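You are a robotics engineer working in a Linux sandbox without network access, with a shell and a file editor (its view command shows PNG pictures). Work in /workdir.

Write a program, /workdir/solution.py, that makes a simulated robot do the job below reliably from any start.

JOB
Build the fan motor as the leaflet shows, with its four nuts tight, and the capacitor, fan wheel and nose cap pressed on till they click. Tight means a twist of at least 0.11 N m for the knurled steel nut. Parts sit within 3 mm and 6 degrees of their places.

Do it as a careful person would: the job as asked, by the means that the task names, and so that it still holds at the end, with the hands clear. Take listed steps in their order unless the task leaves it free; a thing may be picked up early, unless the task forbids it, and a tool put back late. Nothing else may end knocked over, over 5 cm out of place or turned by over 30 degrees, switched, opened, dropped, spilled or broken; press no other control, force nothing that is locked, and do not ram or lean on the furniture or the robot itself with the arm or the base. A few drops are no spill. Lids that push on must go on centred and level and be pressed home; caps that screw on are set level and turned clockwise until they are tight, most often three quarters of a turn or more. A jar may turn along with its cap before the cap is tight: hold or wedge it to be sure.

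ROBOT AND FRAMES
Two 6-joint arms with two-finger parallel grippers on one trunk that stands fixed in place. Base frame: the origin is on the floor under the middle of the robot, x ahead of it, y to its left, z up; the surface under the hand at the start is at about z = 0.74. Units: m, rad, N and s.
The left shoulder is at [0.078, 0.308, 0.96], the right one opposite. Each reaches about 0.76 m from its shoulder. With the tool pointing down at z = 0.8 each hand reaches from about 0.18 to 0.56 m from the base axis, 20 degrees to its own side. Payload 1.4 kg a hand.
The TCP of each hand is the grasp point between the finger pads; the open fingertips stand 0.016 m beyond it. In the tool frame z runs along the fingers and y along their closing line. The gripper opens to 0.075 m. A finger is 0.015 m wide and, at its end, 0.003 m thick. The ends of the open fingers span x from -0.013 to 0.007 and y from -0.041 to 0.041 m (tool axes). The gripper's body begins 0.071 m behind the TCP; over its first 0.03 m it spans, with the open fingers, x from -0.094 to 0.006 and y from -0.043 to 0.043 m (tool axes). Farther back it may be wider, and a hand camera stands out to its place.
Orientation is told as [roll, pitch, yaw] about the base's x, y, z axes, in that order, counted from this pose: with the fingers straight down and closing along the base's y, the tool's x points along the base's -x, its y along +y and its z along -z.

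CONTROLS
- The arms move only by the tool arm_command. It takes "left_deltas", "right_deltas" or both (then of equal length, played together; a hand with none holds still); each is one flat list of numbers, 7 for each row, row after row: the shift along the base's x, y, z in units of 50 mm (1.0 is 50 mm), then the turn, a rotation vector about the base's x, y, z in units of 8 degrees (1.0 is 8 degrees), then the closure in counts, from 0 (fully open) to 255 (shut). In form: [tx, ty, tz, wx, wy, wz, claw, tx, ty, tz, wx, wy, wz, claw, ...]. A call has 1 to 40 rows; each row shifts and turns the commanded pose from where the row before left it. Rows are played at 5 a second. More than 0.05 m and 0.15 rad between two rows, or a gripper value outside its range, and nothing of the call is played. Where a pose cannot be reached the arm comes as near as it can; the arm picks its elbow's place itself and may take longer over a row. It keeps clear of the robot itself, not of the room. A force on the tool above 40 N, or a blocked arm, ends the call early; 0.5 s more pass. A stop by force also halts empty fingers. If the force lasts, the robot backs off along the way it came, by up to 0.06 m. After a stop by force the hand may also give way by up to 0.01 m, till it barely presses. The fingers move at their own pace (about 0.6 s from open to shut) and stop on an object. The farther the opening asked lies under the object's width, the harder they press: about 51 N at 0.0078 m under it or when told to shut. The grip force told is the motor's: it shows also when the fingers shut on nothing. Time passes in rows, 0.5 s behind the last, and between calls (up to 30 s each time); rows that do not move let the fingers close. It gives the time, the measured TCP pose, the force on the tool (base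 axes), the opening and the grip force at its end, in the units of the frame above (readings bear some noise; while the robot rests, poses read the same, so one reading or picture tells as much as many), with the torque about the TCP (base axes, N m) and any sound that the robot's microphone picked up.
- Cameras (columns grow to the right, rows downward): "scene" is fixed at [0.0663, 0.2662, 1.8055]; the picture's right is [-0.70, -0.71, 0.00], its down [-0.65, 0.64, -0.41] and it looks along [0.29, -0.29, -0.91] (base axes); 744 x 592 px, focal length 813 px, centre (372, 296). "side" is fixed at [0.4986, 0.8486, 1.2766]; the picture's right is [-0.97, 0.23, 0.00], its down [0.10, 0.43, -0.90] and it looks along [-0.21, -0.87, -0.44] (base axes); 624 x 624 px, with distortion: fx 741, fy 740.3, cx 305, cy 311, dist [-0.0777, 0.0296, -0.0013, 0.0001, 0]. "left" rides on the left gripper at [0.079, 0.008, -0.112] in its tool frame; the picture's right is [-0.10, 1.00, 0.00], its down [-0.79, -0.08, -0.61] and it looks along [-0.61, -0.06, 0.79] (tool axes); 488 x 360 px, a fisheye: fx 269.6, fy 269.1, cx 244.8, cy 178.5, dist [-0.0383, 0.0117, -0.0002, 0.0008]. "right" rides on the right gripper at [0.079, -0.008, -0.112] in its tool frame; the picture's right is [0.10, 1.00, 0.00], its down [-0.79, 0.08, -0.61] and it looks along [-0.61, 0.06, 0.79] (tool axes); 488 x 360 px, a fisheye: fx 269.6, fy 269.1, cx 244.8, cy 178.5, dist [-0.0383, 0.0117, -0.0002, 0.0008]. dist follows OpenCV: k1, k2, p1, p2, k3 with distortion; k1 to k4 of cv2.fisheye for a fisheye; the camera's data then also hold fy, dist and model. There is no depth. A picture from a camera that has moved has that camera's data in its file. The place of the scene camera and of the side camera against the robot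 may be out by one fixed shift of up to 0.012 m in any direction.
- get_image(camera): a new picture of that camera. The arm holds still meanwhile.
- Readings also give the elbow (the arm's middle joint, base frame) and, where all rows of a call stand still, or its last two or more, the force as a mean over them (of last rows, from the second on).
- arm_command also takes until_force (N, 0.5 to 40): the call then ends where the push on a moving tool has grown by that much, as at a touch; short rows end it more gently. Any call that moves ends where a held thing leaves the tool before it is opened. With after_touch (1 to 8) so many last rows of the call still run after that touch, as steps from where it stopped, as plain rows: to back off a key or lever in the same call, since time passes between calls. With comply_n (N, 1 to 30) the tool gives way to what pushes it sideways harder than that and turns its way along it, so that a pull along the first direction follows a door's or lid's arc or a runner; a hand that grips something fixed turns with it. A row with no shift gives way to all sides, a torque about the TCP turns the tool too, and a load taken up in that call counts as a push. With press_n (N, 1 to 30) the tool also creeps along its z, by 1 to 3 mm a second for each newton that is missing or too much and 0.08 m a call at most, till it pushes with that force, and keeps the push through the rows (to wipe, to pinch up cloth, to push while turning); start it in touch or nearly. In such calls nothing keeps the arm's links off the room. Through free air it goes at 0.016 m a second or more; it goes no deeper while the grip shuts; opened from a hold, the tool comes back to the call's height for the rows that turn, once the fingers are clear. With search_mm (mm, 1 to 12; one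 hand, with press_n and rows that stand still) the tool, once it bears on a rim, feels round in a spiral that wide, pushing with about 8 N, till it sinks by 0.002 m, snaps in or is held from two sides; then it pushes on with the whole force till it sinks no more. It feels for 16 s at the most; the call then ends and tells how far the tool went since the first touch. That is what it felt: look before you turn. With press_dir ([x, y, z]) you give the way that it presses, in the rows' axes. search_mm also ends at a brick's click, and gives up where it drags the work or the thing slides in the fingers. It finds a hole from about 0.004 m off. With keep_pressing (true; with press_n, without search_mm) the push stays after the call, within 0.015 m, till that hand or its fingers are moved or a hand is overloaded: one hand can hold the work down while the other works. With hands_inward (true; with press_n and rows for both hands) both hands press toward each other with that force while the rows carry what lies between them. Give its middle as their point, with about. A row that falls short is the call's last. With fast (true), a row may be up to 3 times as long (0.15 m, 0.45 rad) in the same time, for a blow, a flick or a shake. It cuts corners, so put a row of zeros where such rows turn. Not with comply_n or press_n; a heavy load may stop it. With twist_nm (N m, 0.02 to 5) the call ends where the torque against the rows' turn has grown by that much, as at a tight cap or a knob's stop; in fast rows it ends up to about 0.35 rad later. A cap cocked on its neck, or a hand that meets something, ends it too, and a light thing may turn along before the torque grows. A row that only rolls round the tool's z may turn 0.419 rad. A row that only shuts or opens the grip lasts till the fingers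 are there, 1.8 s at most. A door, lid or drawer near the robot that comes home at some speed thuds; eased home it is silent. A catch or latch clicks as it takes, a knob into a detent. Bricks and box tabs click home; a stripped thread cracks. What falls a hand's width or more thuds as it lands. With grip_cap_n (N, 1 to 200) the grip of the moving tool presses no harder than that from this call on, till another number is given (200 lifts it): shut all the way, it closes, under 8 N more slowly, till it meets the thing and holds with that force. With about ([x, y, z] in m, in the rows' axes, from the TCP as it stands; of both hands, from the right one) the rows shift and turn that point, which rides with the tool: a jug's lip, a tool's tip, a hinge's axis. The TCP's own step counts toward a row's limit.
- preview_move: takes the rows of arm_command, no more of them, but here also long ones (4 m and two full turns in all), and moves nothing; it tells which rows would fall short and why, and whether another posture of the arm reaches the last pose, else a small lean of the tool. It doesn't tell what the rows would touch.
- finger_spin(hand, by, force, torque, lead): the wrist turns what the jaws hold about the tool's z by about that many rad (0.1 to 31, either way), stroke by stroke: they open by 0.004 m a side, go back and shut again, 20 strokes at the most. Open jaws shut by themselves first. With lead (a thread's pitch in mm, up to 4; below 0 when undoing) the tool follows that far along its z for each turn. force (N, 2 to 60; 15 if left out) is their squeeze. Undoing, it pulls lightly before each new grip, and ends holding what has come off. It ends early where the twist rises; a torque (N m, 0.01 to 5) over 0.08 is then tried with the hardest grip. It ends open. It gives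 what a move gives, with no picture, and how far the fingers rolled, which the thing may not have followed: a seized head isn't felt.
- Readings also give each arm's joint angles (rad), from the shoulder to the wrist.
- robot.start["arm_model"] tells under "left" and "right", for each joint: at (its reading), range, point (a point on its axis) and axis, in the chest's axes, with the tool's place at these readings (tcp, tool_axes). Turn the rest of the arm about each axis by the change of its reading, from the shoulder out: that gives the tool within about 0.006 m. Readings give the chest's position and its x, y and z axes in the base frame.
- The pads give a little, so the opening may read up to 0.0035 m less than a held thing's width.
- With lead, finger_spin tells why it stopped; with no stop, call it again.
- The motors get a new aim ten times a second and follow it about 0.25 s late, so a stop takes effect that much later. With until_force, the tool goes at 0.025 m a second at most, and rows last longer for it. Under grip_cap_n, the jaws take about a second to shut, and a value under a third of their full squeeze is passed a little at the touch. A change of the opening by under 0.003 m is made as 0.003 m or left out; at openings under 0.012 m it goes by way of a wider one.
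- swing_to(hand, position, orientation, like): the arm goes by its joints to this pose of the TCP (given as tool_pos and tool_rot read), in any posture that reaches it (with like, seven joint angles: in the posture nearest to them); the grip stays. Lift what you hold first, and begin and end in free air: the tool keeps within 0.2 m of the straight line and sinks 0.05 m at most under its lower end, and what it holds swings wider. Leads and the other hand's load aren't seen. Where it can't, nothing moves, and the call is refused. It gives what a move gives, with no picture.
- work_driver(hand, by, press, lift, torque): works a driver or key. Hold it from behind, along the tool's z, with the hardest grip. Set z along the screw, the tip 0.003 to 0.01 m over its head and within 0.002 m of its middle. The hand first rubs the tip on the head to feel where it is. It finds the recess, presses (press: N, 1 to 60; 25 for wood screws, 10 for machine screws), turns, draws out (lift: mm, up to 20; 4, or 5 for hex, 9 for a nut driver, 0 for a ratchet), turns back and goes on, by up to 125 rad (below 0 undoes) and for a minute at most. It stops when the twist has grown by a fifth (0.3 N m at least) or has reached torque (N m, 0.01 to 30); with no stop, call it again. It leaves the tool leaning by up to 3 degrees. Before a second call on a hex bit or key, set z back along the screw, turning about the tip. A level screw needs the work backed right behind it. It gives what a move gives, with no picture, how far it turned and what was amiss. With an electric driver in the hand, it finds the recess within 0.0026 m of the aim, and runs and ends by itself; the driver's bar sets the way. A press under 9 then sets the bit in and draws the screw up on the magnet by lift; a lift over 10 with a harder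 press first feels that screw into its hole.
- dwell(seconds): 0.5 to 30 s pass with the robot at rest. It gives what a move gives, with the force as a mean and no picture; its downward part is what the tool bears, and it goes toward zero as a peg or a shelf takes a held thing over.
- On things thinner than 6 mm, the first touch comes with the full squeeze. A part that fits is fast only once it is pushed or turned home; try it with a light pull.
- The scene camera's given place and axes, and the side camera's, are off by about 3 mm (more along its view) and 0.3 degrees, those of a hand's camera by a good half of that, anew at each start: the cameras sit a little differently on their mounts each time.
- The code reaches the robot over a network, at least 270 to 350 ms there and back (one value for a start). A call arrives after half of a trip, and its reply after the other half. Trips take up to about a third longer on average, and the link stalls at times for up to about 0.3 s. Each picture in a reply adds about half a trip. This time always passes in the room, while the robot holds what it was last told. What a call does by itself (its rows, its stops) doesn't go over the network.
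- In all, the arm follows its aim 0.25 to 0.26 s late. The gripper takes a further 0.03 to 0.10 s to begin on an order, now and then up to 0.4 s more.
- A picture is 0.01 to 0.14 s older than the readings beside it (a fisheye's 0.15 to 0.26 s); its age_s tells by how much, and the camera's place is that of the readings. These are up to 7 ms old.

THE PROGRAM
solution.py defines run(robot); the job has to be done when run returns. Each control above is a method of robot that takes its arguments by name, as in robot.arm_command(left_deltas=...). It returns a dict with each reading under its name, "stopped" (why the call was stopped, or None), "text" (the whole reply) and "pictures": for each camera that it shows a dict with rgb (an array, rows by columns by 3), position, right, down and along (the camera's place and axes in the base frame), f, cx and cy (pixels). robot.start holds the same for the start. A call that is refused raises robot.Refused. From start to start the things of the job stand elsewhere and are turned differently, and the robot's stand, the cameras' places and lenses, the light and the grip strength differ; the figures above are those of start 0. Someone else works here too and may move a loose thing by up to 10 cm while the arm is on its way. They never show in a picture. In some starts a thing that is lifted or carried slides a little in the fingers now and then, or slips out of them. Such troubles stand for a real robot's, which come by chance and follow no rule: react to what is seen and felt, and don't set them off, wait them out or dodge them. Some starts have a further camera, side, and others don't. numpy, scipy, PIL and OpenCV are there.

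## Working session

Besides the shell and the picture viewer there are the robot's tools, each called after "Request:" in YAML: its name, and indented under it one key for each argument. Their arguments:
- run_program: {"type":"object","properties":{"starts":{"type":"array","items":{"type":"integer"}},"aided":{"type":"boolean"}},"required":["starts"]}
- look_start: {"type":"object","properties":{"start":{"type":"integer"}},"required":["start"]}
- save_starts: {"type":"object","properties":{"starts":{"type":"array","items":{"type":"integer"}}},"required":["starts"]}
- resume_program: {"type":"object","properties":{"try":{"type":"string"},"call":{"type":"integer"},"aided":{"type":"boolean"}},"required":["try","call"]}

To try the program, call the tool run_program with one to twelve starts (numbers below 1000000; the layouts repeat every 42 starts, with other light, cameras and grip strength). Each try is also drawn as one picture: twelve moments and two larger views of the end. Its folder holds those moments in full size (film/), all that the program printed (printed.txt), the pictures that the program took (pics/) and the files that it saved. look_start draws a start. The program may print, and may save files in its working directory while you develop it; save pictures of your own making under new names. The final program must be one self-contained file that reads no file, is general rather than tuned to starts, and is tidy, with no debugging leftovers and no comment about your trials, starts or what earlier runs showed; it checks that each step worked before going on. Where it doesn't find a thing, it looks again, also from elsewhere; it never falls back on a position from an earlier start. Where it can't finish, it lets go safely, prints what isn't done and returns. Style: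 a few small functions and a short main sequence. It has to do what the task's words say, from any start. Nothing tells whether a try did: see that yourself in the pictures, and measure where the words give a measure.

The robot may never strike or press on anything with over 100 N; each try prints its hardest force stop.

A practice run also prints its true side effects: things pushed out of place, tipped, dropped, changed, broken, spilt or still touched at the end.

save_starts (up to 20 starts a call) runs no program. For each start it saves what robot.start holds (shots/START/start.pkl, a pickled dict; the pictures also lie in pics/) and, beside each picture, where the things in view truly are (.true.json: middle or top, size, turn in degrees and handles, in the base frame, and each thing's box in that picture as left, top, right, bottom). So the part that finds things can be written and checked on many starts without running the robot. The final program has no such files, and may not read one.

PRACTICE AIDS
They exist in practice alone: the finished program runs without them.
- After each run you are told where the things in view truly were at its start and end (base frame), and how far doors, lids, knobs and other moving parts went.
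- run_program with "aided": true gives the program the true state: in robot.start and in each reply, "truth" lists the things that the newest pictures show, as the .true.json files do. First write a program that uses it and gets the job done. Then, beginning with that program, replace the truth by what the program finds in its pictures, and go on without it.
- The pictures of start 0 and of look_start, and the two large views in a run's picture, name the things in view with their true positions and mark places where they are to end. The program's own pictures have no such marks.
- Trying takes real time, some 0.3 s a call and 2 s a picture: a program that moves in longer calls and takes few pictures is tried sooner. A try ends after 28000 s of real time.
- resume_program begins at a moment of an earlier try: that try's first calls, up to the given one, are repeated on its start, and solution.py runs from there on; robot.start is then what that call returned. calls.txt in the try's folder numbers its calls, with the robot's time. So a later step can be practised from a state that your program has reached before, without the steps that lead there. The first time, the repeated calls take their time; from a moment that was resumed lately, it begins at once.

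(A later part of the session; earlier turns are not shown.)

```bash
cd /workdir && wc -l src/*.py && cat src/a_head.py src/b_shape.py src/c_vision.py
```

```text
   76 src/a_head.py
   82 src/b_shape.py
  147 src/c_vision.py
  146 src/d_parts.py
   46 src/e_chain.py
  153 src/e_find.py
  173 src/f_arm.py
  198 src/g_cell.py
  189 src/h_plan.py
  367 src/i_work.py
 1577 total
"""Builds the fan motor of the leaflet with two arms, guided by their hand cameras.

All places are in the bench frame: its origin lies on the mat under the motor's shaft, x points
away from the robot, y to its left, z up. Sizes of parts are written in mm, all else is in m and rad.
"""
import functools
import itertools
from collections import namedtuple
from contextlib import suppress

import cv2
import numpy as np
from scipy.spatial import ConvexHull
from scipy.spatial.distance import cdist
from scipy.spatial.transform import Rotation

MM, DEG = 1e-3, np.pi / 180
X, Y, Z = np.eye(3)
RANDOM = np.random.default_rng(0)


class Trouble(Exception):
    """A step did not work."""


# ---------------------------------------------------------------- poses

def frame(shift=(0, 0, 0), turn=(0, 0, 0)):
    """The 4 x 4 pose with this shift and this rotation vector."""
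    pose = np.eye(4)
    pose[:3, :3], pose[:3, 3] = cv2.Rodrigues(np.array(turn, float))[0], shift
    return pose


inv = np.linalg.inv


def carry(pose, points):
    return np.asarray(points) @ pose[:3, :3].T + pose[:3, 3]


def rotvec(pose):
    return Rotation.from_matrix(pose[:3, :3]).as_rotvec()


def twist(step, centre):
    """The motion that turns by step[3:] about a centre and shifts by step[:3]."""
    return frame(centre + step[:3], step[3:]) @ frame(-centre)


def raised(poses, height):
    return frame(Z * height) @ poses


def gap_between(goal, pose):
    """The shift and the turn that take pose to goal."""
    return np.r_[goal[:3, 3] - pose[:3, 3], rotvec(goal @ inv(pose))]


def skew(v):
    return np.cross(np.eye(3), v)


def unit(v):
    return v / (np.linalg.norm(v, axis=-1, keepdims=True) + 1e-12)


def size(v):
    return float(np.linalg.norm(v))


def spread(across, up, tilt, spin):
    """The covariance of a pose, from its doubts in mm and degrees."""
    return np.diag(np.square([across * MM, across * MM, up * MM, tilt * DEG, tilt * DEG, spin * DEG]))


# ---------------------------------------------------------------- shapes

PLAIN, UNSEEN = (0, 0, 0), None
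DARK, LIGHT = (-0.33, -0.33, -0.33), (0.33, 0.33, 0.33)
WOOD, NOT_GREEN, RED, TEAL = (1, 0, -1), (1, -1, 0), (1, -0.5, -0.5), (-1, 0.5, 0.5)


class Solid:
    """A convex body with sample points along its edges.

    key is the way in which its colour differs from what surrounds it, so that only its outline is
    sought; with PLAIN any edge counts, with UNSEEN none.
    """

    def __init__(self, corners, key):
        self.corners, self.key = np.array(corners, float) * MM, key
        hull = ConvexHull(self.corners)
        self.planes = hull.equations[np.unique(hull.equations.round(5), axis=0, return_index=True)[1]]
        self.centre = self.corners.mean(0)
        self.radius = np.linalg.norm(self.corners - self.centre, axis=1).max()
        rows = []
        for face, (corner, others) in enumerate(zip(hull.simplices, hull.neighbors)):
            for k, other in enumerate(others):
                normals = hull.equations[[face, other], :3]
                if face < other and normals[0] @ normals[1] < 0.9999:
                    a, b = self.corners[np.delete(corner, k)]
                    count = int(np.ceil(size(b - a) / (1.5 * MM if size(b - a) < 0.2 else 4 * MM)))
                    along = (np.arange(count)[:, None] + 0.5) / count
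                    rows.append(np.c_[a + along * (b - a), np.tile(np.r_[(b - a) / count, normals.ravel()], (count, 1))])
        self.edges = np.vstack(rows).reshape(-1, 4, 3)  # point, step along the edge, normals of both faces
        self.volume, self.bulky = hull.volume, hull.volume / hull.area > 0.1 * MM
        cell = (4 if self.radius < 0.06 else 10) * MM
        spaced = np.unique((self.edges[:, 0] / cell).round(), axis=0, return_index=True)[1]
        self.points = np.vstack([self.edges[spaced, 0], self.corners[:8]])

    def hides(self, pose, eye, rays):
        """Which of these rays from the eye end behind or in this body."""
        normals = self.planes[:, :3] @ pose[:3, :3].T
        slope = normals @ rays.T + 1e-12
        meet = -(normals @ (eye - pose[:3, 3]) + self.planes[:, 3] + 0.03 * MM)[:, None] / slope
        return np.where(slope < 0, meet, 0).max(0, initial=0) < np.where(slope > 0, meet, 1).min(0, initial=1)


def box(xs, ys, zs, key):
    return Solid(list(itertools.product(xs, ys, zs)), key)


def lathe(profile, key, at=(0, 0)):
    """A round body about an upright axis, from its (radius, height) pairs."""
    angles = np.arange(28) * 2 * np.pi / 28
    return Solid([(at[0] + r * np.cos(a), at[1] + r * np.sin(a), z) for r, z in profile for a in angles], key)


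def rod(radius, low, high, key, at=(0, 0)):
    return lathe([(radius, low), (radius, high)], key, at)


def disc(radius, height, key, at=(0, 0)):
    """The mouth of a hole."""
    return rod(radius, height - 0.02, height + 0.02, key, at)


def moved(motion, bodies):
    return [(solids, motion @ pose) for solids, pose in bodies]


def hidden(bodies, eye, points):
    """Which points are hidden by the bodies, each a list of solids with its pose."""
    out, rays = np.zeros(len(points), bool), points - eye
    placed = [(solid, pose) for solids, pose in bodies for solid in solids]
    if not placed:
        return out
    centres = np.vstack([carry(pose, [solid.centre for solid in solids]) for solids, pose in bodies]) - eye
    along, squares = centres @ rays.T, (rays * rays).sum(1)
    reach = np.clip(along / squares, 0, 1)
    near = reach * (2 * along - reach * squares) > ((centres ** 2).sum(1) - [s.radius ** 2 for s, _ in placed])[:, None]
    for k in np.flatnonzero(near.any(1)):
        solid, pose = placed[k]
        out[near[k]] |= solid.hides(pose, eye, rays[near[k]])
    return out


# ---------------------------------------------------------------- pictures

FAINT, SHADE = 7, 0.6


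class View:
    """A hand camera's picture, with the camera's pose and the bodies that ride along with it."""

    def __init__(self, picture, pose, riders):
        self.lens, self.pose, self.riders = picture, pose, riders
        self.rgb = cv2.GaussianBlur(picture["rgb"].astype(np.float32), (0, 0), 0.6)
        if riders:
            self.balance()

    @property
    def eye(self):
        return self.pose[:3, 3]

    @property
    def hand(self):
        return moved(self.pose, self.riders)

    def balance(self):
        """Scales the colours so that the mat is a grey of 150."""
        points = np.mgrid[-0.18:0.1:0.01, -0.39:0.37:0.01, 0:1].reshape(3, -1).T
        points = points[self.shows(points)]
        points = points[~hidden(self.hand, self.eye, points)]
        if len(points) > 20:
            self.rgb *= (150 / (np.median(self.colours(self.project(points)), axis=0) + 1)).astype(np.float32)

    def project(self, points):
        own, lens = (points - self.eye) @ self.pose[:3, :3], self.lens
        off = np.hypot(own[..., 0], own[..., 1]) + 1e-12
        angle = np.minimum(np.arctan2(off, own[..., 2]), 1.5)
        bent = angle * np.polyval(np.r_[lens["dist"][::-1], 1], angle ** 2)
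        return own[..., :2] * (bent / off)[..., None] * [lens["f"], lens["fy"]] + [lens["cx"], lens["cy"]]

    def rays(self, pixels):
        lens = self.lens
        flat = (np.asarray(pixels, float) - [lens["cx"], lens["cy"]]) / [lens["f"], lens["fy"]]
        bent = angle = np.linalg.norm(flat, axis=-1, keepdims=True)
        for _ in range(5):
            angle = bent / np.polyval(np.r_[lens["dist"][::-1], 1], angle ** 2)
        return np.concatenate([unit(flat) * np.sin(angle), np.cos(angle)], -1) @ self.pose[:3, :3].T

    def shows(self, points):
        middle = np.array(self.rgb.shape[1::-1]) / 2
        off = self.project(points) - middle
        return (np.abs(off) < middle - 4).all(-1) & (np.linalg.norm(off, axis=-1) < 1.09 * middle[0])

    def colours(self, pixels):
        grid = pixels.astype(np.float32).reshape(len(pixels), -1, 2)
        found = cv2.remap(self.rgb, grid, None, cv2.INTER_LINEAR, borderMode=cv2.BORDER_REPLICATE)
        return found.reshape(*pixels.shape[:-1], 3)

    def outline(self, bodies, others):
        """Points some 3 pixels apart on the visible edges of the bodies, with their normals and keys."""
        placed = [(s, pose) for solids, pose in bodies for s in solids if s.key is not UNSEEN]
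        edges = np.vstack([s.edges @ pose[:3, :3].T + np.outer((1, 0, 0, 0), pose[:3, 3]) for s, pose in placed])
        keys = np.vstack([np.tile(s.key, (len(s.edges), 1)) for s, _ in placed])
        points = edges[:, 0]
        facing = np.einsum("nkj,nj->nk", edges[:, 2:], self.eye - points) > 0
        crease = facing.all(1) & ((edges[:, 2] * edges[:, 3]).sum(1) < 0.6) & ~keys.any(1)
        keep = np.flatnonzero(((facing[:, 0] != facing[:, 1]) | crease) & self.shows(points))
        along = self.project(points[keep] + edges[keep, 1]) - self.project(points[keep])
        spaced = np.diff(np.cumsum(np.linalg.norm(along, axis=1)) // 3, prepend=0) > 0
        keep, along = keep[spaced], along[spaced]
        seen = ~hidden(bodies + others + self.hand, self.eye, points[keep])
        keep, normals = keep[seen], unit(along[seen]) @ [[0, 1], [-1, 0]]
        outward = self.project(points[keep] + MM * (edges[keep, 2] + edges[keep, 3])) - self.project(points[keep])
        return points[keep], normals * np.where((normals * outward).sum(1) < 0, -1, 1)[:, None], keys[keep]

    def edges_near(self, points, normals, keys, reach):
        """The strongest colour steps along each normal: their offsets in pixels and their weights."""
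        steps = np.arange(-reach - 1.5, reach + 1.6, 0.5)
        lines = self.project(points)[:, None] + steps[:, None] * normals[:, None]
        sideways = (normals @ [[0, 1], [-1, 0]])[:, None]
        colour = sum(self.colours(lines + k * sideways) for k in (-1.2, 0, 1.2)) / 3
        change = colour[:, :-4] - colour[:, 4:]
        light = change.mean(2, keepdims=True)
        plain = np.sqrt(light[..., 0] ** 2 + 4 * ((change - light) ** 2).sum(2))
        strength = np.where(keys.any(1)[:, None], np.einsum("nsj,nj->ns", change, keys), plain)
        left, mid, right = strength[:, :-2], strength[:, 1:-1], strength[:, 2:]
        faint = FAINT * np.clip((colour[:, 3:-3].mean(2) + 20) / 120, SHADE, 1)
        weight = np.where((mid >= left) & (mid > right) & (mid > 0), mid ** 2 / (mid ** 2 + faint ** 2), 0)
        offset = steps[3:-3] + np.clip(0.25 * (left - right) / np.minimum(left - 2 * mid + right, -1e-6), -0.25, 0.25)
        best = np.argsort(-weight, axis=1)[:, :4]
        return np.take_along_axis(offset, best, 1), np.take_along_axis(weight, best, 1)


def best_step(slopes, offsets, weights, start, tries):
    """The step, in units of its doubt, that puts most outline points on edges; with its information."""
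    steps = start + RANDOM.normal(size=(tries, 6)) * (np.arange(tries) > 0)[:, None]
    offsets = offsets + (slopes @ start)[:, None]
    widest = np.clip(0.5 * np.median(np.linalg.norm(slopes, axis=1)), 1.0, 5.0) if tries > 1 else 1.0
    trust = min(0.4, 4 / np.sqrt(len(slopes)))
    squares = (slopes[:, :, None] * slopes[:, None]).reshape(-1, 36)
    for k, width in enumerate(np.r_[np.geomspace(widest, 0.7, 7), 0.6, 0.6, 0.6]):
        miss = (offsets - (steps @ slopes.T)[..., None]).astype(np.float32)
        match = weights * np.exp(-0.5 * (miss / np.float32(width)) ** 2)
        total = match.sum(2) + 0.3
        score = trust * np.log(total / 0.3).sum(1) - 0.5 * (steps ** 2).sum(1)
        keep = np.argsort(-score)[:32 - 3 * k]
        steps, miss, match, total = steps[keep], miss[keep], match[keep], total[keep]
        info = ((1 - 0.3 / total) @ squares).reshape(-1, 6, 6) * trust / width ** 2
        pull = ((match * miss).sum(2) / total) @ slopes * trust / width ** 2 - steps
        steps = steps + np.linalg.solve(info + np.eye(6), pull[..., None])[..., 0]
    return steps[0], info[0], total[0] - 0.3


class Fit:
    """The motion that lays some bodies on their edges in the views; doubt is its covariance about a centre.

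    quality is the share of their visible outline that lies on edges, count the number of outline
    points, info the inverse covariance that the pictures alone give.
    """

    def __init__(self, views, bodies, doubt, centre, others=(), tries=300):
        self.motion, self.step, self.info, self.quality, self.count = np.eye(4), np.zeros(6), np.zeros((6, 6)), 0.0, 0
        root = np.linalg.cholesky(doubt)
        for first in (True, False, False):
            rows = [self.measure(view, view.outline(moved(self.motion, bodies), list(others)), centre, root, first)
                    for view in views]
            if not any(rows):
                return
            slopes, offsets, weights = (np.vstack(column) for column in zip(*filter(None, rows)))
            step, info, match = best_step(slopes, offsets, weights, inv(root) @ self.step, tries if first else 1)
            self.step, self.info = root @ step, inv(root).T @ info @ inv(root)
            self.motion = twist(self.step, centre)
            self.quality, self.count = float(np.minimum(match, 1).mean()), len(match)

    @property
    def evidence(self):
        """How many more outline points lie on edges than would by chance."""
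        return (self.quality - 0.2) * self.count

    def measure(self, view, outline, centre, root, wide):
        points, normals, keys = outline
        if len(points) < 4:
            return None
        pixels = view.project(points)
        slope = np.stack([((view.project(points + 1e-5 * a) - pixels) * normals).sum(1) / 1e-5 for a in np.eye(3)], 1)
        slopes = np.c_[slope, np.cross(points - centre - self.step[:3], slope)] @ root
        reach = np.clip(2.5 * np.percentile(np.linalg.norm(slopes, axis=1), 80) + 2, 3, 45) if wide else 3
        return (slopes, *view.edges_near(points, normals, keys, round(reach)))
```

```bash
cd /workdir && cat src/d_parts.py src/e_chain.py src/e_find.py
```

```text
# ---------------------------------------------------------------- the bench, the hand and the parts

def slab(xs, zs, ys, key):
    """A body with a four-cornered side view."""
    return Solid([(x, y, z) for x, z in zip(xs, zs) for y in ys], key)


def finger(side, sweep=0):
    """A finger's solids, thickened by the way it opens."""
    stations = [(16, 1.9, -5.5), (5, 4, -15), (-10, 6.5, -24.5), (-25, 12.4, -33.6), (-40, 18.7, -60), (-51, 23.1, -94),
                (-71, 24, -94)]
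    return [Solid([(x, y, z) for z, thick, front in pair for x in (7, front) for y in (0, side * (thick + sweep))],
                  DARK if pair[1][0] > -45 else UNSEEN) for pair in zip(stations, stations[1:])]


def blade(angle):
    corners = [(r, side * half, z) for r, half in ((11, 8.4), (74.3, 30.9)) for side in (-1, 1) for z in (-0.6, 0.6)]
    return Solid(carry(frame((0, 0, 8), Z * angle) @ frame(turn=X * 12.5 * DEG), corners), TEAL)


STUDS = [(21, -30), (-21, 30), (21, 30), (-21, -30)]
MAT = (-194.5, 114.2), (-408, 389)
TABLE = -0.011
BENCH = [
    box(*MAT, (-11, -1), NOT_GREEN), box((-230, 400), (-900, 430), (-40, -11), UNSEEN),
    slab((135.7, 136.7, 280.3, 281.3), (-11, -11, 254, 254), (-222.7, 202.9), LIGHT),
    box((150, 350), (215, 420), (-11, 110), UNSEEN), box((150, 350), (-520, -235), (-11, 110), UNSEEN),
    box((-61.5, -18.5), (-165.5, -144.5), (0, 7.2), DARK), box((44, 76), (-191.5, -147.5), (0, 9), WOOD),
    rod(13.9, 0, 14.2, WOOD, (-60, 250)), rod(11, 0, 8, WOOD, (-10, 140)), rod(12, 0, 5, WOOD, (10, -315)),
    *[rod(2, 0, 6, WOOD, (-150, y)) for y in (144, 195.7, 247.3, 299)],
    *[box((s * 42, s * 50.3), ys, (0, 6.6), WOOD) for s in (-1, 1) for ys in ((-84, -65.5), (31.5, 50))],
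    *[box((s * 21.7, s * 40.3), ys, (0, 6.6), WOOD) for s in (-1, 1) for ys in ((-94.1, -85.8), (51.8, 60.1))],
]
BASE = [
    box((-41, 41), (-85, 51), (0, 9), PLAIN), box((-40.5, -27.5), (-20, 20), (9, 9.1), LIGHT),
    rod(13, 9, 17, PLAIN), disc(9, 17, PLAIN),
    box((-21.4, 21.4), (-78.4, -57.6), (9, 25), PLAIN), box((-18.8, 18.8), (-75.8, -60.2), (24.98, 25.02), DARK),
    *[lathe([(5.9, 9), (5.2, 35.8)], PLAIN, at) for at in STUDS], *[rod(2.12, 35.8, 82, PLAIN, at) for at in STUDS],
]
TRUNK = [box((-82, 163), (-433, 433), (794, 857), UNSEEN), rod(45, 857, 1800, UNSEEN),  # in the robot's frame
         *[rod(55, 857, 1020, UNSEEN, (65, y)) for y in (-300, 300)]]
FINGERS = {side: finger(side) for side in (-1, 1)}
PALM = [box((-94, 8), (-48, 48), (-104, -66), UNSEEN), rod(34, -200, -104, UNSEEN, (-44, 0))]
CAMERA = [box((70, 102), (-24, 24), (-139, -105), UNSEEN), box((-10, 70), (-12, 12), (-134, -118), UNSEEN)]
MOUNTS = {"left": frame((0.0790, 0.0078, -0.1119), (-0.4963, -0.5475, 1.6016)),
          "right": frame((0.0790, -0.0077, -0.1134), (-0.5333, -0.4839, 1.4154))}
ROUND = 24


def hand(opening):
    """The gripper's bodies in the tool frame."""
    return [(FINGERS[side], frame(Y * side * opening / 2)) for side in (-1, 1)] + [(PALM, np.eye(4))]


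class Kind:
    """A sort of part, modelled upright with its origin under its middle.

    tint: its colour where the mat's is a grey of 150. grips: width, height and closing axis (None if
    round) of each place to hold it by. seats: where such parts belong in the motor. depth: their way
    down from the first touch. drop: how far above its seat one is let go. clicks: whether it is pressed
    home from there. turns: how many turns about its axis look alike. tilts: how it can rest.
    stands: whether it can be set down upright.
    """

    def __init__(self, name, solids, tint, grips, seats, depth, drop=0, clicks=False, turns=ROUND, tilts=(0, 90), stands=True):
        self.name, self.solids, self.tint, self.turns, self.tilts = name, solids, tint, turns, tilts
        self.clicks, self.stands = clicks, stands
        self.grips = [(width * MM, height * MM, axis) for width, height, axis in grips]
        self.seats, self.depth, self.drop = [frame(np.array(seat) * MM) for seat in seats], depth * MM, drop * MM
        self.corners = np.vstack([solid.corners for solid in solids])
        self.radius, self.height = np.linalg.norm(self.corners[:, :2], axis=1).max(), self.corners[:, 2].max()
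        self.middle = max(solids, key=lambda solid: solid.volume).centre


BUSH = Kind("bronze bush", [lathe([(7.7, 0), (7.7, 15), (7.1, 16)], WOOD), disc(4.5, 16, DARK)], (125, 88, 40),
            [(15.5, 14, None)], [(0, 0, 10)], 7, 2)
FELT = Kind("felt ring", [rod(15.4, 0, 5.5, PLAIN), disc(8.8, 5.5, DARK)], (175, 168, 125),
            [(28, 4, None)], [(0, 0, 18)], 8, 3, tilts=(0,))
CAPACITOR = Kind("capacitor", [box((-18, 18), (-7.1, 7.1), (7, 33), DARK)]
                 + [box((x - 3.1, x + 3.1), (-0.4, 0.4), (0, 7), PLAIN) for x in (-10, 10)], (42, 42, 46),
                 [(36, 25, X), (14.2, 27, Y)], [(0, -68, 12)], 13, 1, clicks=True, turns=2, tilts=(90,), stands=False)
CORE = Kind("core", [box((-28.9, 28.9), (-37.9, 37.9), (9, 27), PLAIN), rod(27, 27, 36, WOOD), rod(27, 0, 9, WOOD),
                     disc(18.9, 36, PLAIN)] + [disc(2.9, 27, DARK, at) for at in STUDS], (130, 65, 28),
            [(58, 20, X), (54, 34, None)], [(0, 0, 27)], 46, 1, turns=2, tilts=(0,))
ROTOR = Kind("rotor", [rod(3.9, 0, 92, PLAIN), rod(2.9, 92, 123.5, PLAIN), rod(6.4, 14, 23, PLAIN), rod(16.55, 27, 40.7, PLAIN),
                       lathe([(14.5, 23), (16.5, 25.5), (16.5, 42.2), (14.5, 44.7)], PLAIN)], None,
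             [(7.8, 84, None), (33, 34, None)], [(0, 0, 12)], 51, 1, stands=False)
SLEEVE = Kind("sleeve", [rod(5.9, 0, 17.7, DARK), disc(2.6, 17.7, DARK)], (34, 34, 37),
              [(11.8, 14, None)], [(*at, 54) for at in STUDS], 28, 2)
COLLAR = Kind("red collar", [rod(7.1, 0, 13, RED), disc(4.3, 13, DARK)], (125, 40, 38),
              [(14.2, 9, None)], [(0, 0, 56)], 79.5, 5)
PLATE = Kind("bearing plate", [box((-29, 29), (-38, 38), (0, 3.3), PLAIN), rod(10.7, 3.3, 15.6, PLAIN), disc(7.2, 15.6, WOOD),
                               disc(4.4, 15.65, DARK)] + [disc(2.85, 3.3, DARK, at) for at in STUDS], None,
             [(21.4, 11.5, None)], [(0, 0, 72)], 63.5, 1, turns=2, tilts=(0,))
NUT = Kind("nut", [rod(7.6, 2.4, 13.7, PLAIN), rod(5.5, 0, 2.4, PLAIN), disc(2.4, 13.7, DARK), disc(2.4, 0, DARK)], None,
           [(15, 8, None)], [(*at, 76) for at in STUDS], 6, tilts=(0, 90, 180))
FAN = Kind("fan wheel", [rod(15.6, 0, 26, TEAL), disc(2.9, 26, DARK)] + [blade((k * 120 - 90) * DEG) for k in range(3)],
           (61, 151, 166), [(31, 20, None)], [(0, 0, 103)], 32.5, 1, clicks=True, turns=3, tilts=(0,))
NOSE = Kind("nose cap", [lathe([(11.8, 0), (11.8, 8), (10.9, 13), (8.6, 17.3), (5, 20.3), (1, 21.5)], PLAIN),
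                         disc(2.9, 0, DARK)], None, [(23, 8, None)], [(0, 0, 129)], 6.5, 1, clicks=True, tilts=(0, 125, 160))
STEPS = [BUSH, CAPACITOR, FELT, CORE, ROTOR, COLLAR, SLEEVE, PLATE, NUT, FAN, NOSE]


class Part:
    """One part and where it is. seat is its place in the motor once it is there, home where it was taken from."""

    def __init__(self, kind, pose, quality=0.0, evidence=-np.inf):
        self.kind, self.pose, self.quality, self.evidence = kind, pose, quality, evidence
        self.seat, self.home, self.twists = None, None, []

    @property
    def body(self):
        return self.kind.solids, self.pose

    @property
    def middle(self):
        return carry(self.pose, self.kind.middle)


class Obstacles:
    """Bodies gathered so that their distance from others is quickly found."""

    def __init__(self, bodies):
        placed = [(solid, pose) for solids, pose in bodies for solid in solids if solid.bulky]
        self.planes = [solid.planes @ inv(pose) for solid, pose in placed]
        self.centres = np.array([carry(pose, solid.centre) for solid, pose in placed])
        self.radii = np.array([solid.radius for solid, _ in placed])
        self.points = np.vstack([carry(pose, solid.points) for solid, pose in placed])

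    def gaps(self, points):
        near = cdist(self.centres, points) < self.radii[:, None] + 0.02
        return [(points[near[k]] @ self.planes[k][:, :3].T + self.planes[k][:, 3]).max(1).min()
                for k in np.flatnonzero(near.any(1))]

    def gaps_to(self, other, pose):
        """The gaps, up to 2 cm, between these solids and the other ones, were those at this pose."""
        return np.minimum([0.02] + self.gaps(carry(pose, other.points)) + other.gaps(carry(inv(pose), self.points)), 0.02)


@functools.lru_cache(32)
def swept_hand(least, most):
    """The room that the hand takes as it opens from one width to another."""
    fingers = [(finger(side, (most - least) / 2 / MM), frame(Y * side * least / 2)) for side in (-1, 1)]
    return Obstacles(fingers + [(PALM + CAMERA, np.eye(4))])


# ---------------------------------------------------------------- an arm's joints

LINKS = [frame(shift) for shift in ((0, 0, 0), (0.02, 0, 0), (0, 0, 0.264), (0.245, 0, 0.06), (0.074, 0, 0), (0, 0, 0))]
AXES = np.array([Z, Y, Y, Y, Z, X])
FLANGE = frame((0.1663, 0, -0.044), Y * np.pi / 2)
LIMITS = np.array([(-2.0, 2.0), (-1.5, 2.0), (-1.15, 1.46), (-1.52, 1.52), (-1.5, 1.5), (-2.04, 2.04)])
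FULL_REACH, EASY_REACH = 0.512, 0.503  # from the shoulder to the wrist
MASSES = np.array([0, 0, 1.2, 0.75, 0.55, 0.35, 0.6])  # lumped at the joints and in the hand, kg


def chain(angles):
    """The poses of the six joints and of the tool, seen from the shoulder."""
    poses = [np.eye(4)]
    for link, axis, angle in zip(LINKS, AXES, angles):
        poses.append(poses[-1] @ link @ frame(turn=axis * angle))
    return np.array(poses[1:] + [poses[-1] @ FLANGE])


def angles_for(tools, reach=1.0):
    """The joint angles that give these tool poses; where the arm would stretch past a reach, drawn in level."""
    wrists = tools @ inv(FLANGE)
    yaw = np.arctan2(wrists[..., 1, 3], wrists[..., 0, 3])
    cos, sin = np.cos(yaw)[..., None], np.sin(yaw)[..., None]
    x, y, z = cos * wrists[..., 0, :] + sin * wrists[..., 1, :], cos * wrists[..., 1, :] - sin * wrists[..., 0, :], wrists[..., 2, :]
    pitch, swing = np.arctan2(-z[..., 0], x[..., 0]), np.arcsin(np.clip(y[..., 0], -1, 1))
    out, up = x[..., 3] - 0.02 - 0.074 * np.cos(pitch), z[..., 3] + 0.074 * np.sin(pitch)
    out = np.minimum(out, np.sqrt(np.maximum(reach ** 2 - up ** 2, 0)))
    upper, lower = size(LINKS[2][:3, 3]), size(LINKS[3][:3, 3])
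    bend = np.arccos(np.clip((out ** 2 + up ** 2 - upper ** 2 - lower ** 2) / (2 * upper * lower), -1, 1))
    shoulder = np.arctan2(out, up) - np.arctan2(lower * np.sin(bend), upper + lower * np.cos(bend))
    elbow = bend - np.arctan2(0.245, 0.06)
    return np.stack([yaw, shoulder, elbow, pitch - shoulder - elbow, swing, np.arctan2(-y[..., 2], y[..., 1])], -1)


def leeway(angles):
    """How far the joints stay from their limits."""
    return np.minimum(angles - LIMITS[:, 0], LIMITS[:, 1] - angles).min(-1)


def weight_torques(angles):
    poses = chain(angles)
    places = np.vstack([poses[:6, :3, 3], carry(poses[6], (-0.04, 0, -0.09))])
    return np.array([np.cross(MASSES[k:] @ (places[k:] - places[k]), -9.81 * Z) @ poses[k, :3, :3] @ AXES[k]
                     for k in range(6)])


# ---------------------------------------------------------------- finding parts

GRID = np.moveaxis(np.mgrid[-0.24:0.13:0.002, -0.52:0.42:0.002, 0:1][..., 0], 0, -1)
SURE, LIKELY = 0.52, 0.38  # the qualities of a fit from which a part counts as found, and as worth a closer look
TWO_ENDED = CAPACITOR, NUT  # parts whose ends look much alike
STANDS = {FELT: frame((-0.01, 0.14, 0.008)), PLATE: frame((0.06, -0.17, 0.01)), CAPACITOR: frame((-0.04, -0.155, 0.002))}


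def floor_at(points):
    """The height of the mat, or of the table beside it."""
    low, high = np.array(MAT).T * MM
    return np.where(((points[..., :2] > low) & (points[..., :2] < high)).all(-1), 0, TABLE)


def likeness(colours, tint):
    """How close colours are to a tint; without one, their brightness."""
    ratio = np.log((colours + 15) / (np.array(tint or (150, 150, 150), np.float32) + 15))
    light = ratio.mean(-1)
    return np.exp(-(light / 0.5) ** 2 - ((ratio - light[..., None]) ** 2).sum(-1) / 0.25 ** 2) if tint else light


def bare(view, known):
    """The pixels of a view that show the mat or the table and none of the known bodies."""
    height, width = view.rgb.shape[:2]
    rays = view.rays(np.moveaxis(np.mgrid[1.5:height:4, 1.5:width:4][::-1], 0, -1))
    ends, below = (view.eye + rays * (view.eye[2] - z) / np.maximum(-rays[..., 2:], 0.1) for z in (0, TABLE))
    free = ((below > GRID[0, 0]) & (below < GRID[-1, -1]))[..., :2].all(-1) & (rays[..., 2] < -0.1)
    free[free] = ~hidden(view.hand + known, view.eye, ends[free])
    return cv2.erode(cv2.resize(free.astype(np.float32), (width, height)), np.ones((5, 5)))


def standing_out(values, seen, width, tinted):
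    """Where a map has a patch of this width: one of a tint, else one with edges all round."""
    def mean(of, scale=1):
        return cv2.GaussianBlur(seen * of, (0, 0), scale * width) / (cv2.GaussianBlur(seen, (0, 0), scale * width) + 0.05)

    if tinted:
        return mean(values) - 0.7 * mean(values, 2.5)
    dx, dy = np.gradient(values)
    xx, yy, xy = mean(dx * dx), mean(dy * dy), mean(dx * dy)
    return np.sqrt(np.abs(xx + yy - np.hypot(xx - yy, 2 * xy)))


def spots(views, kind, tilt, known):
    """The places where a patch of this kind's size and colour stands out, best first."""
    points = GRID + Z * (floor_at(GRID)[..., None] + carry(resting(kind, 0 * Z, tilt, 0), kind.middle))
    width, maps = 0.6 * kind.radius / 0.002, []
    for view in views:
        pixels = view.project(points).astype(np.float32)
        seen = cv2.erode(view.shows(points) * np.floor(cv2.remap(bare(view, known), pixels, None, cv2.INTER_NEAREST)), None)
        weight = cv2.GaussianBlur(seen, (0, 0), width) ** 2 / np.linalg.norm(points - view.eye, axis=-1) ** 4
        maps.append((weight * standing_out(likeness(view.colours(pixels), kind.tint), seen, width, kind.tint), weight))
    total, weight = np.sum(maps, axis=0)
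    score = total / (weight + 10)
    peaks = (score == cv2.dilate(score, np.ones((2 * round(width) + 1,) * 2))) & (score > 0)
    return points[peaks][np.argsort(-score[peaks])]


def resting(kind, spot, tilt, yaw):
    """The pose of a part that touches the floor at a spot, tilted and turned by so many degrees."""
    pose = frame(turn=Z * yaw * DEG) @ frame(turn=X * tilt * DEG) @ frame(-kind.middle)
    return frame(spot - Z * carry(pose, kind.corners)[:, 2].min()) @ pose


def tipped(kind, pose):
    """The pose into which a lying part sinks; beyond the mat's edge it tips over onto the table."""
    middle, points = carry(pose, kind.middle), np.vstack([solid.edges[:, 0] for solid in kind.solids])
    outward = unit(np.r_[middle[:2] - np.clip(middle[:2], *np.array(MAT).T * MM), 0])
    poses = [twist(np.r_[0, 0, 0, angle * np.cross(Z, outward)], middle) @ pose for angle in np.arange(0, 45, 2) * DEG]
    lifts = [(floor_at(at) - at[:, 2]).max() for at in (carry(pose, points) for pose in poses)]
    return raised(poses[np.argmin(lifts)], min(lifts))


def rests(kind, spot, lying):
    """The poses in which a part may stand or lie at a spot, each with its doubt."""
    long = lying and kind is ROTOR
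    reach = 8 if long else 2.5 + 0.1 * kind.radius / MM
    floors = set(floor_at(spot + 0.4 * kind.radius * np.array([X, -X, Y, -Y])))
    turns, step = (1, 15 if long else 45) if lying else (kind.turns, 30)
    spin = min(step / 1.5, 20) if turns < ROUND else 0.1
    for tilt, floor in itertools.product(kind.tilts, floors):
        for yaw in np.arange(0, 359 / turns, step) if lying == bool(tilt % 180) else []:
            pose = resting(kind, np.array([*spot[:2], floor]), tilt, yaw)
            if kind is CAPACITOR and floor < 0:
                yield tipped(kind, pose), spread(reach, 2, 6, spin)
            elif kind in (FELT, PLATE, FAN):  # these may lie on their stands, or half on them
                yield from ((pose, spread(reach, 4, lean, spin)) for lean in (3, 12))
            else:
                yield pose, spread(reach, 0.5, 12 if tilt % 90 else 0.5, spin)


def match(views, kind, guesses, known):
    """A part of this kind in the pose that fits best, from these guesses."""
    best = Part(kind, None)
    for pose, doubt in guesses:
        middle = carry(pose, kind.middle)
        near = [v for v in views if v.shows(middle) and not hidden(v.hand, v.eye, middle[None])[0]]
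        fit = Fit(sorted(near, key=lambda v: size(v.eye - middle))[:4], [(kind.solids, pose)], doubt, middle, known, 100)
        part = Part(kind, fit.motion @ pose, fit.quality * fit.count / (fit.count + 10), fit.evidence)
        best = max(best, part, key=lambda p: p.quality)
    return best


def turn_round(views, part, doubt, known, margin):
    """Takes a part to lie end for end, if that has more evidence by a margin; tells whether it does."""
    kind = part.kind
    twin = part.pose @ twist(np.r_[0, 0, 0, np.pi, 0, 0], kind.middle)
    twin = raised(twin, carry(part.pose, kind.corners)[:, 2].min() - carry(twin, kind.corners)[:, 2].min())
    own, other = (match(views, kind, [(pose, doubt)], known) for pose in (part.pose, twin))
    log('  ends',kind.name,'%.2f %.1f | %.2f %.1f'%(own.quality,own.evidence,other.quality,other.evidence))
    if turned := other.evidence > own.evidence + margin and other.quality > LIKELY:
        part.pose = other.pose
    return turned


def identify(views, kind, spot, known):
    """The part of this kind that fits best at a spot."""
    found = [match(views, kind, rests(kind, spot, False), known)]
    if found[0].quality < SURE + 0.05:
        found.append(match(views, kind, rests(kind, spot, True), known))
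    best = max(found, key=lambda part: part.quality)
    if 0.25 < best.quality < SURE + 0.05 and size((best.middle - spot)[:2]) > 2 * MM:
        found += [match(views, kind, rests(kind, best.middle, lying), known) for lying in (False, True)]
    return max(found, key=lambda part: part.quality)


def seek(views, kind, count, known, hard):
    """Up to so many parts of a kind that the views show beside the known bodies; with hard, faint ones too."""
    found, places = [], list(spots(views, kind, kind.tilts[hard % len(kind.tilts)], known)[:count + (7 if hard else 3)])
    if kind in STANDS:
        part = match(views, kind, [(STANDS[kind], spread(2, 1, 2, 5))], known)
        if part.quality > (LIKELY if hard else 0.45) and size((part.pose - STANDS[kind])[:2, 3]) < 3 * MM:
            return [part]
        places.append(STANDS[kind][:3, 3])
    for spot in places:
        if sum(p.quality > SURE for p in found) < count and all(size((spot - p.middle)[:2]) > 2 * kind.radius for p in found):
            part = identify(views, kind, spot, known)
            if part.quality > (LIKELY if hard else SURE):
                found.append(part)
                if kind in TWO_ENDED:
                    turn_round(views, part, spread(1, 0.3, 1, 1), known, 0)
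    return sorted(found, key=lambda part: -part.quality)[:count]


def seek_all(views, wanted, known):
    """The parts of the wanted kinds: first those that are plain to see, then the rest."""
    found = []
    for hard, kind in itertools.product((False, True), (PLATE, FELT, FAN, CORE, BUSH, COLLAR, CAPACITOR, SLEEVE, NUT, ROTOR, NOSE)):
        if count := wanted.count(kind) - sum(part.kind is kind for part in found):
            found += seek(views, kind, count, known + [part.body for part in found], hard)
    return found
```

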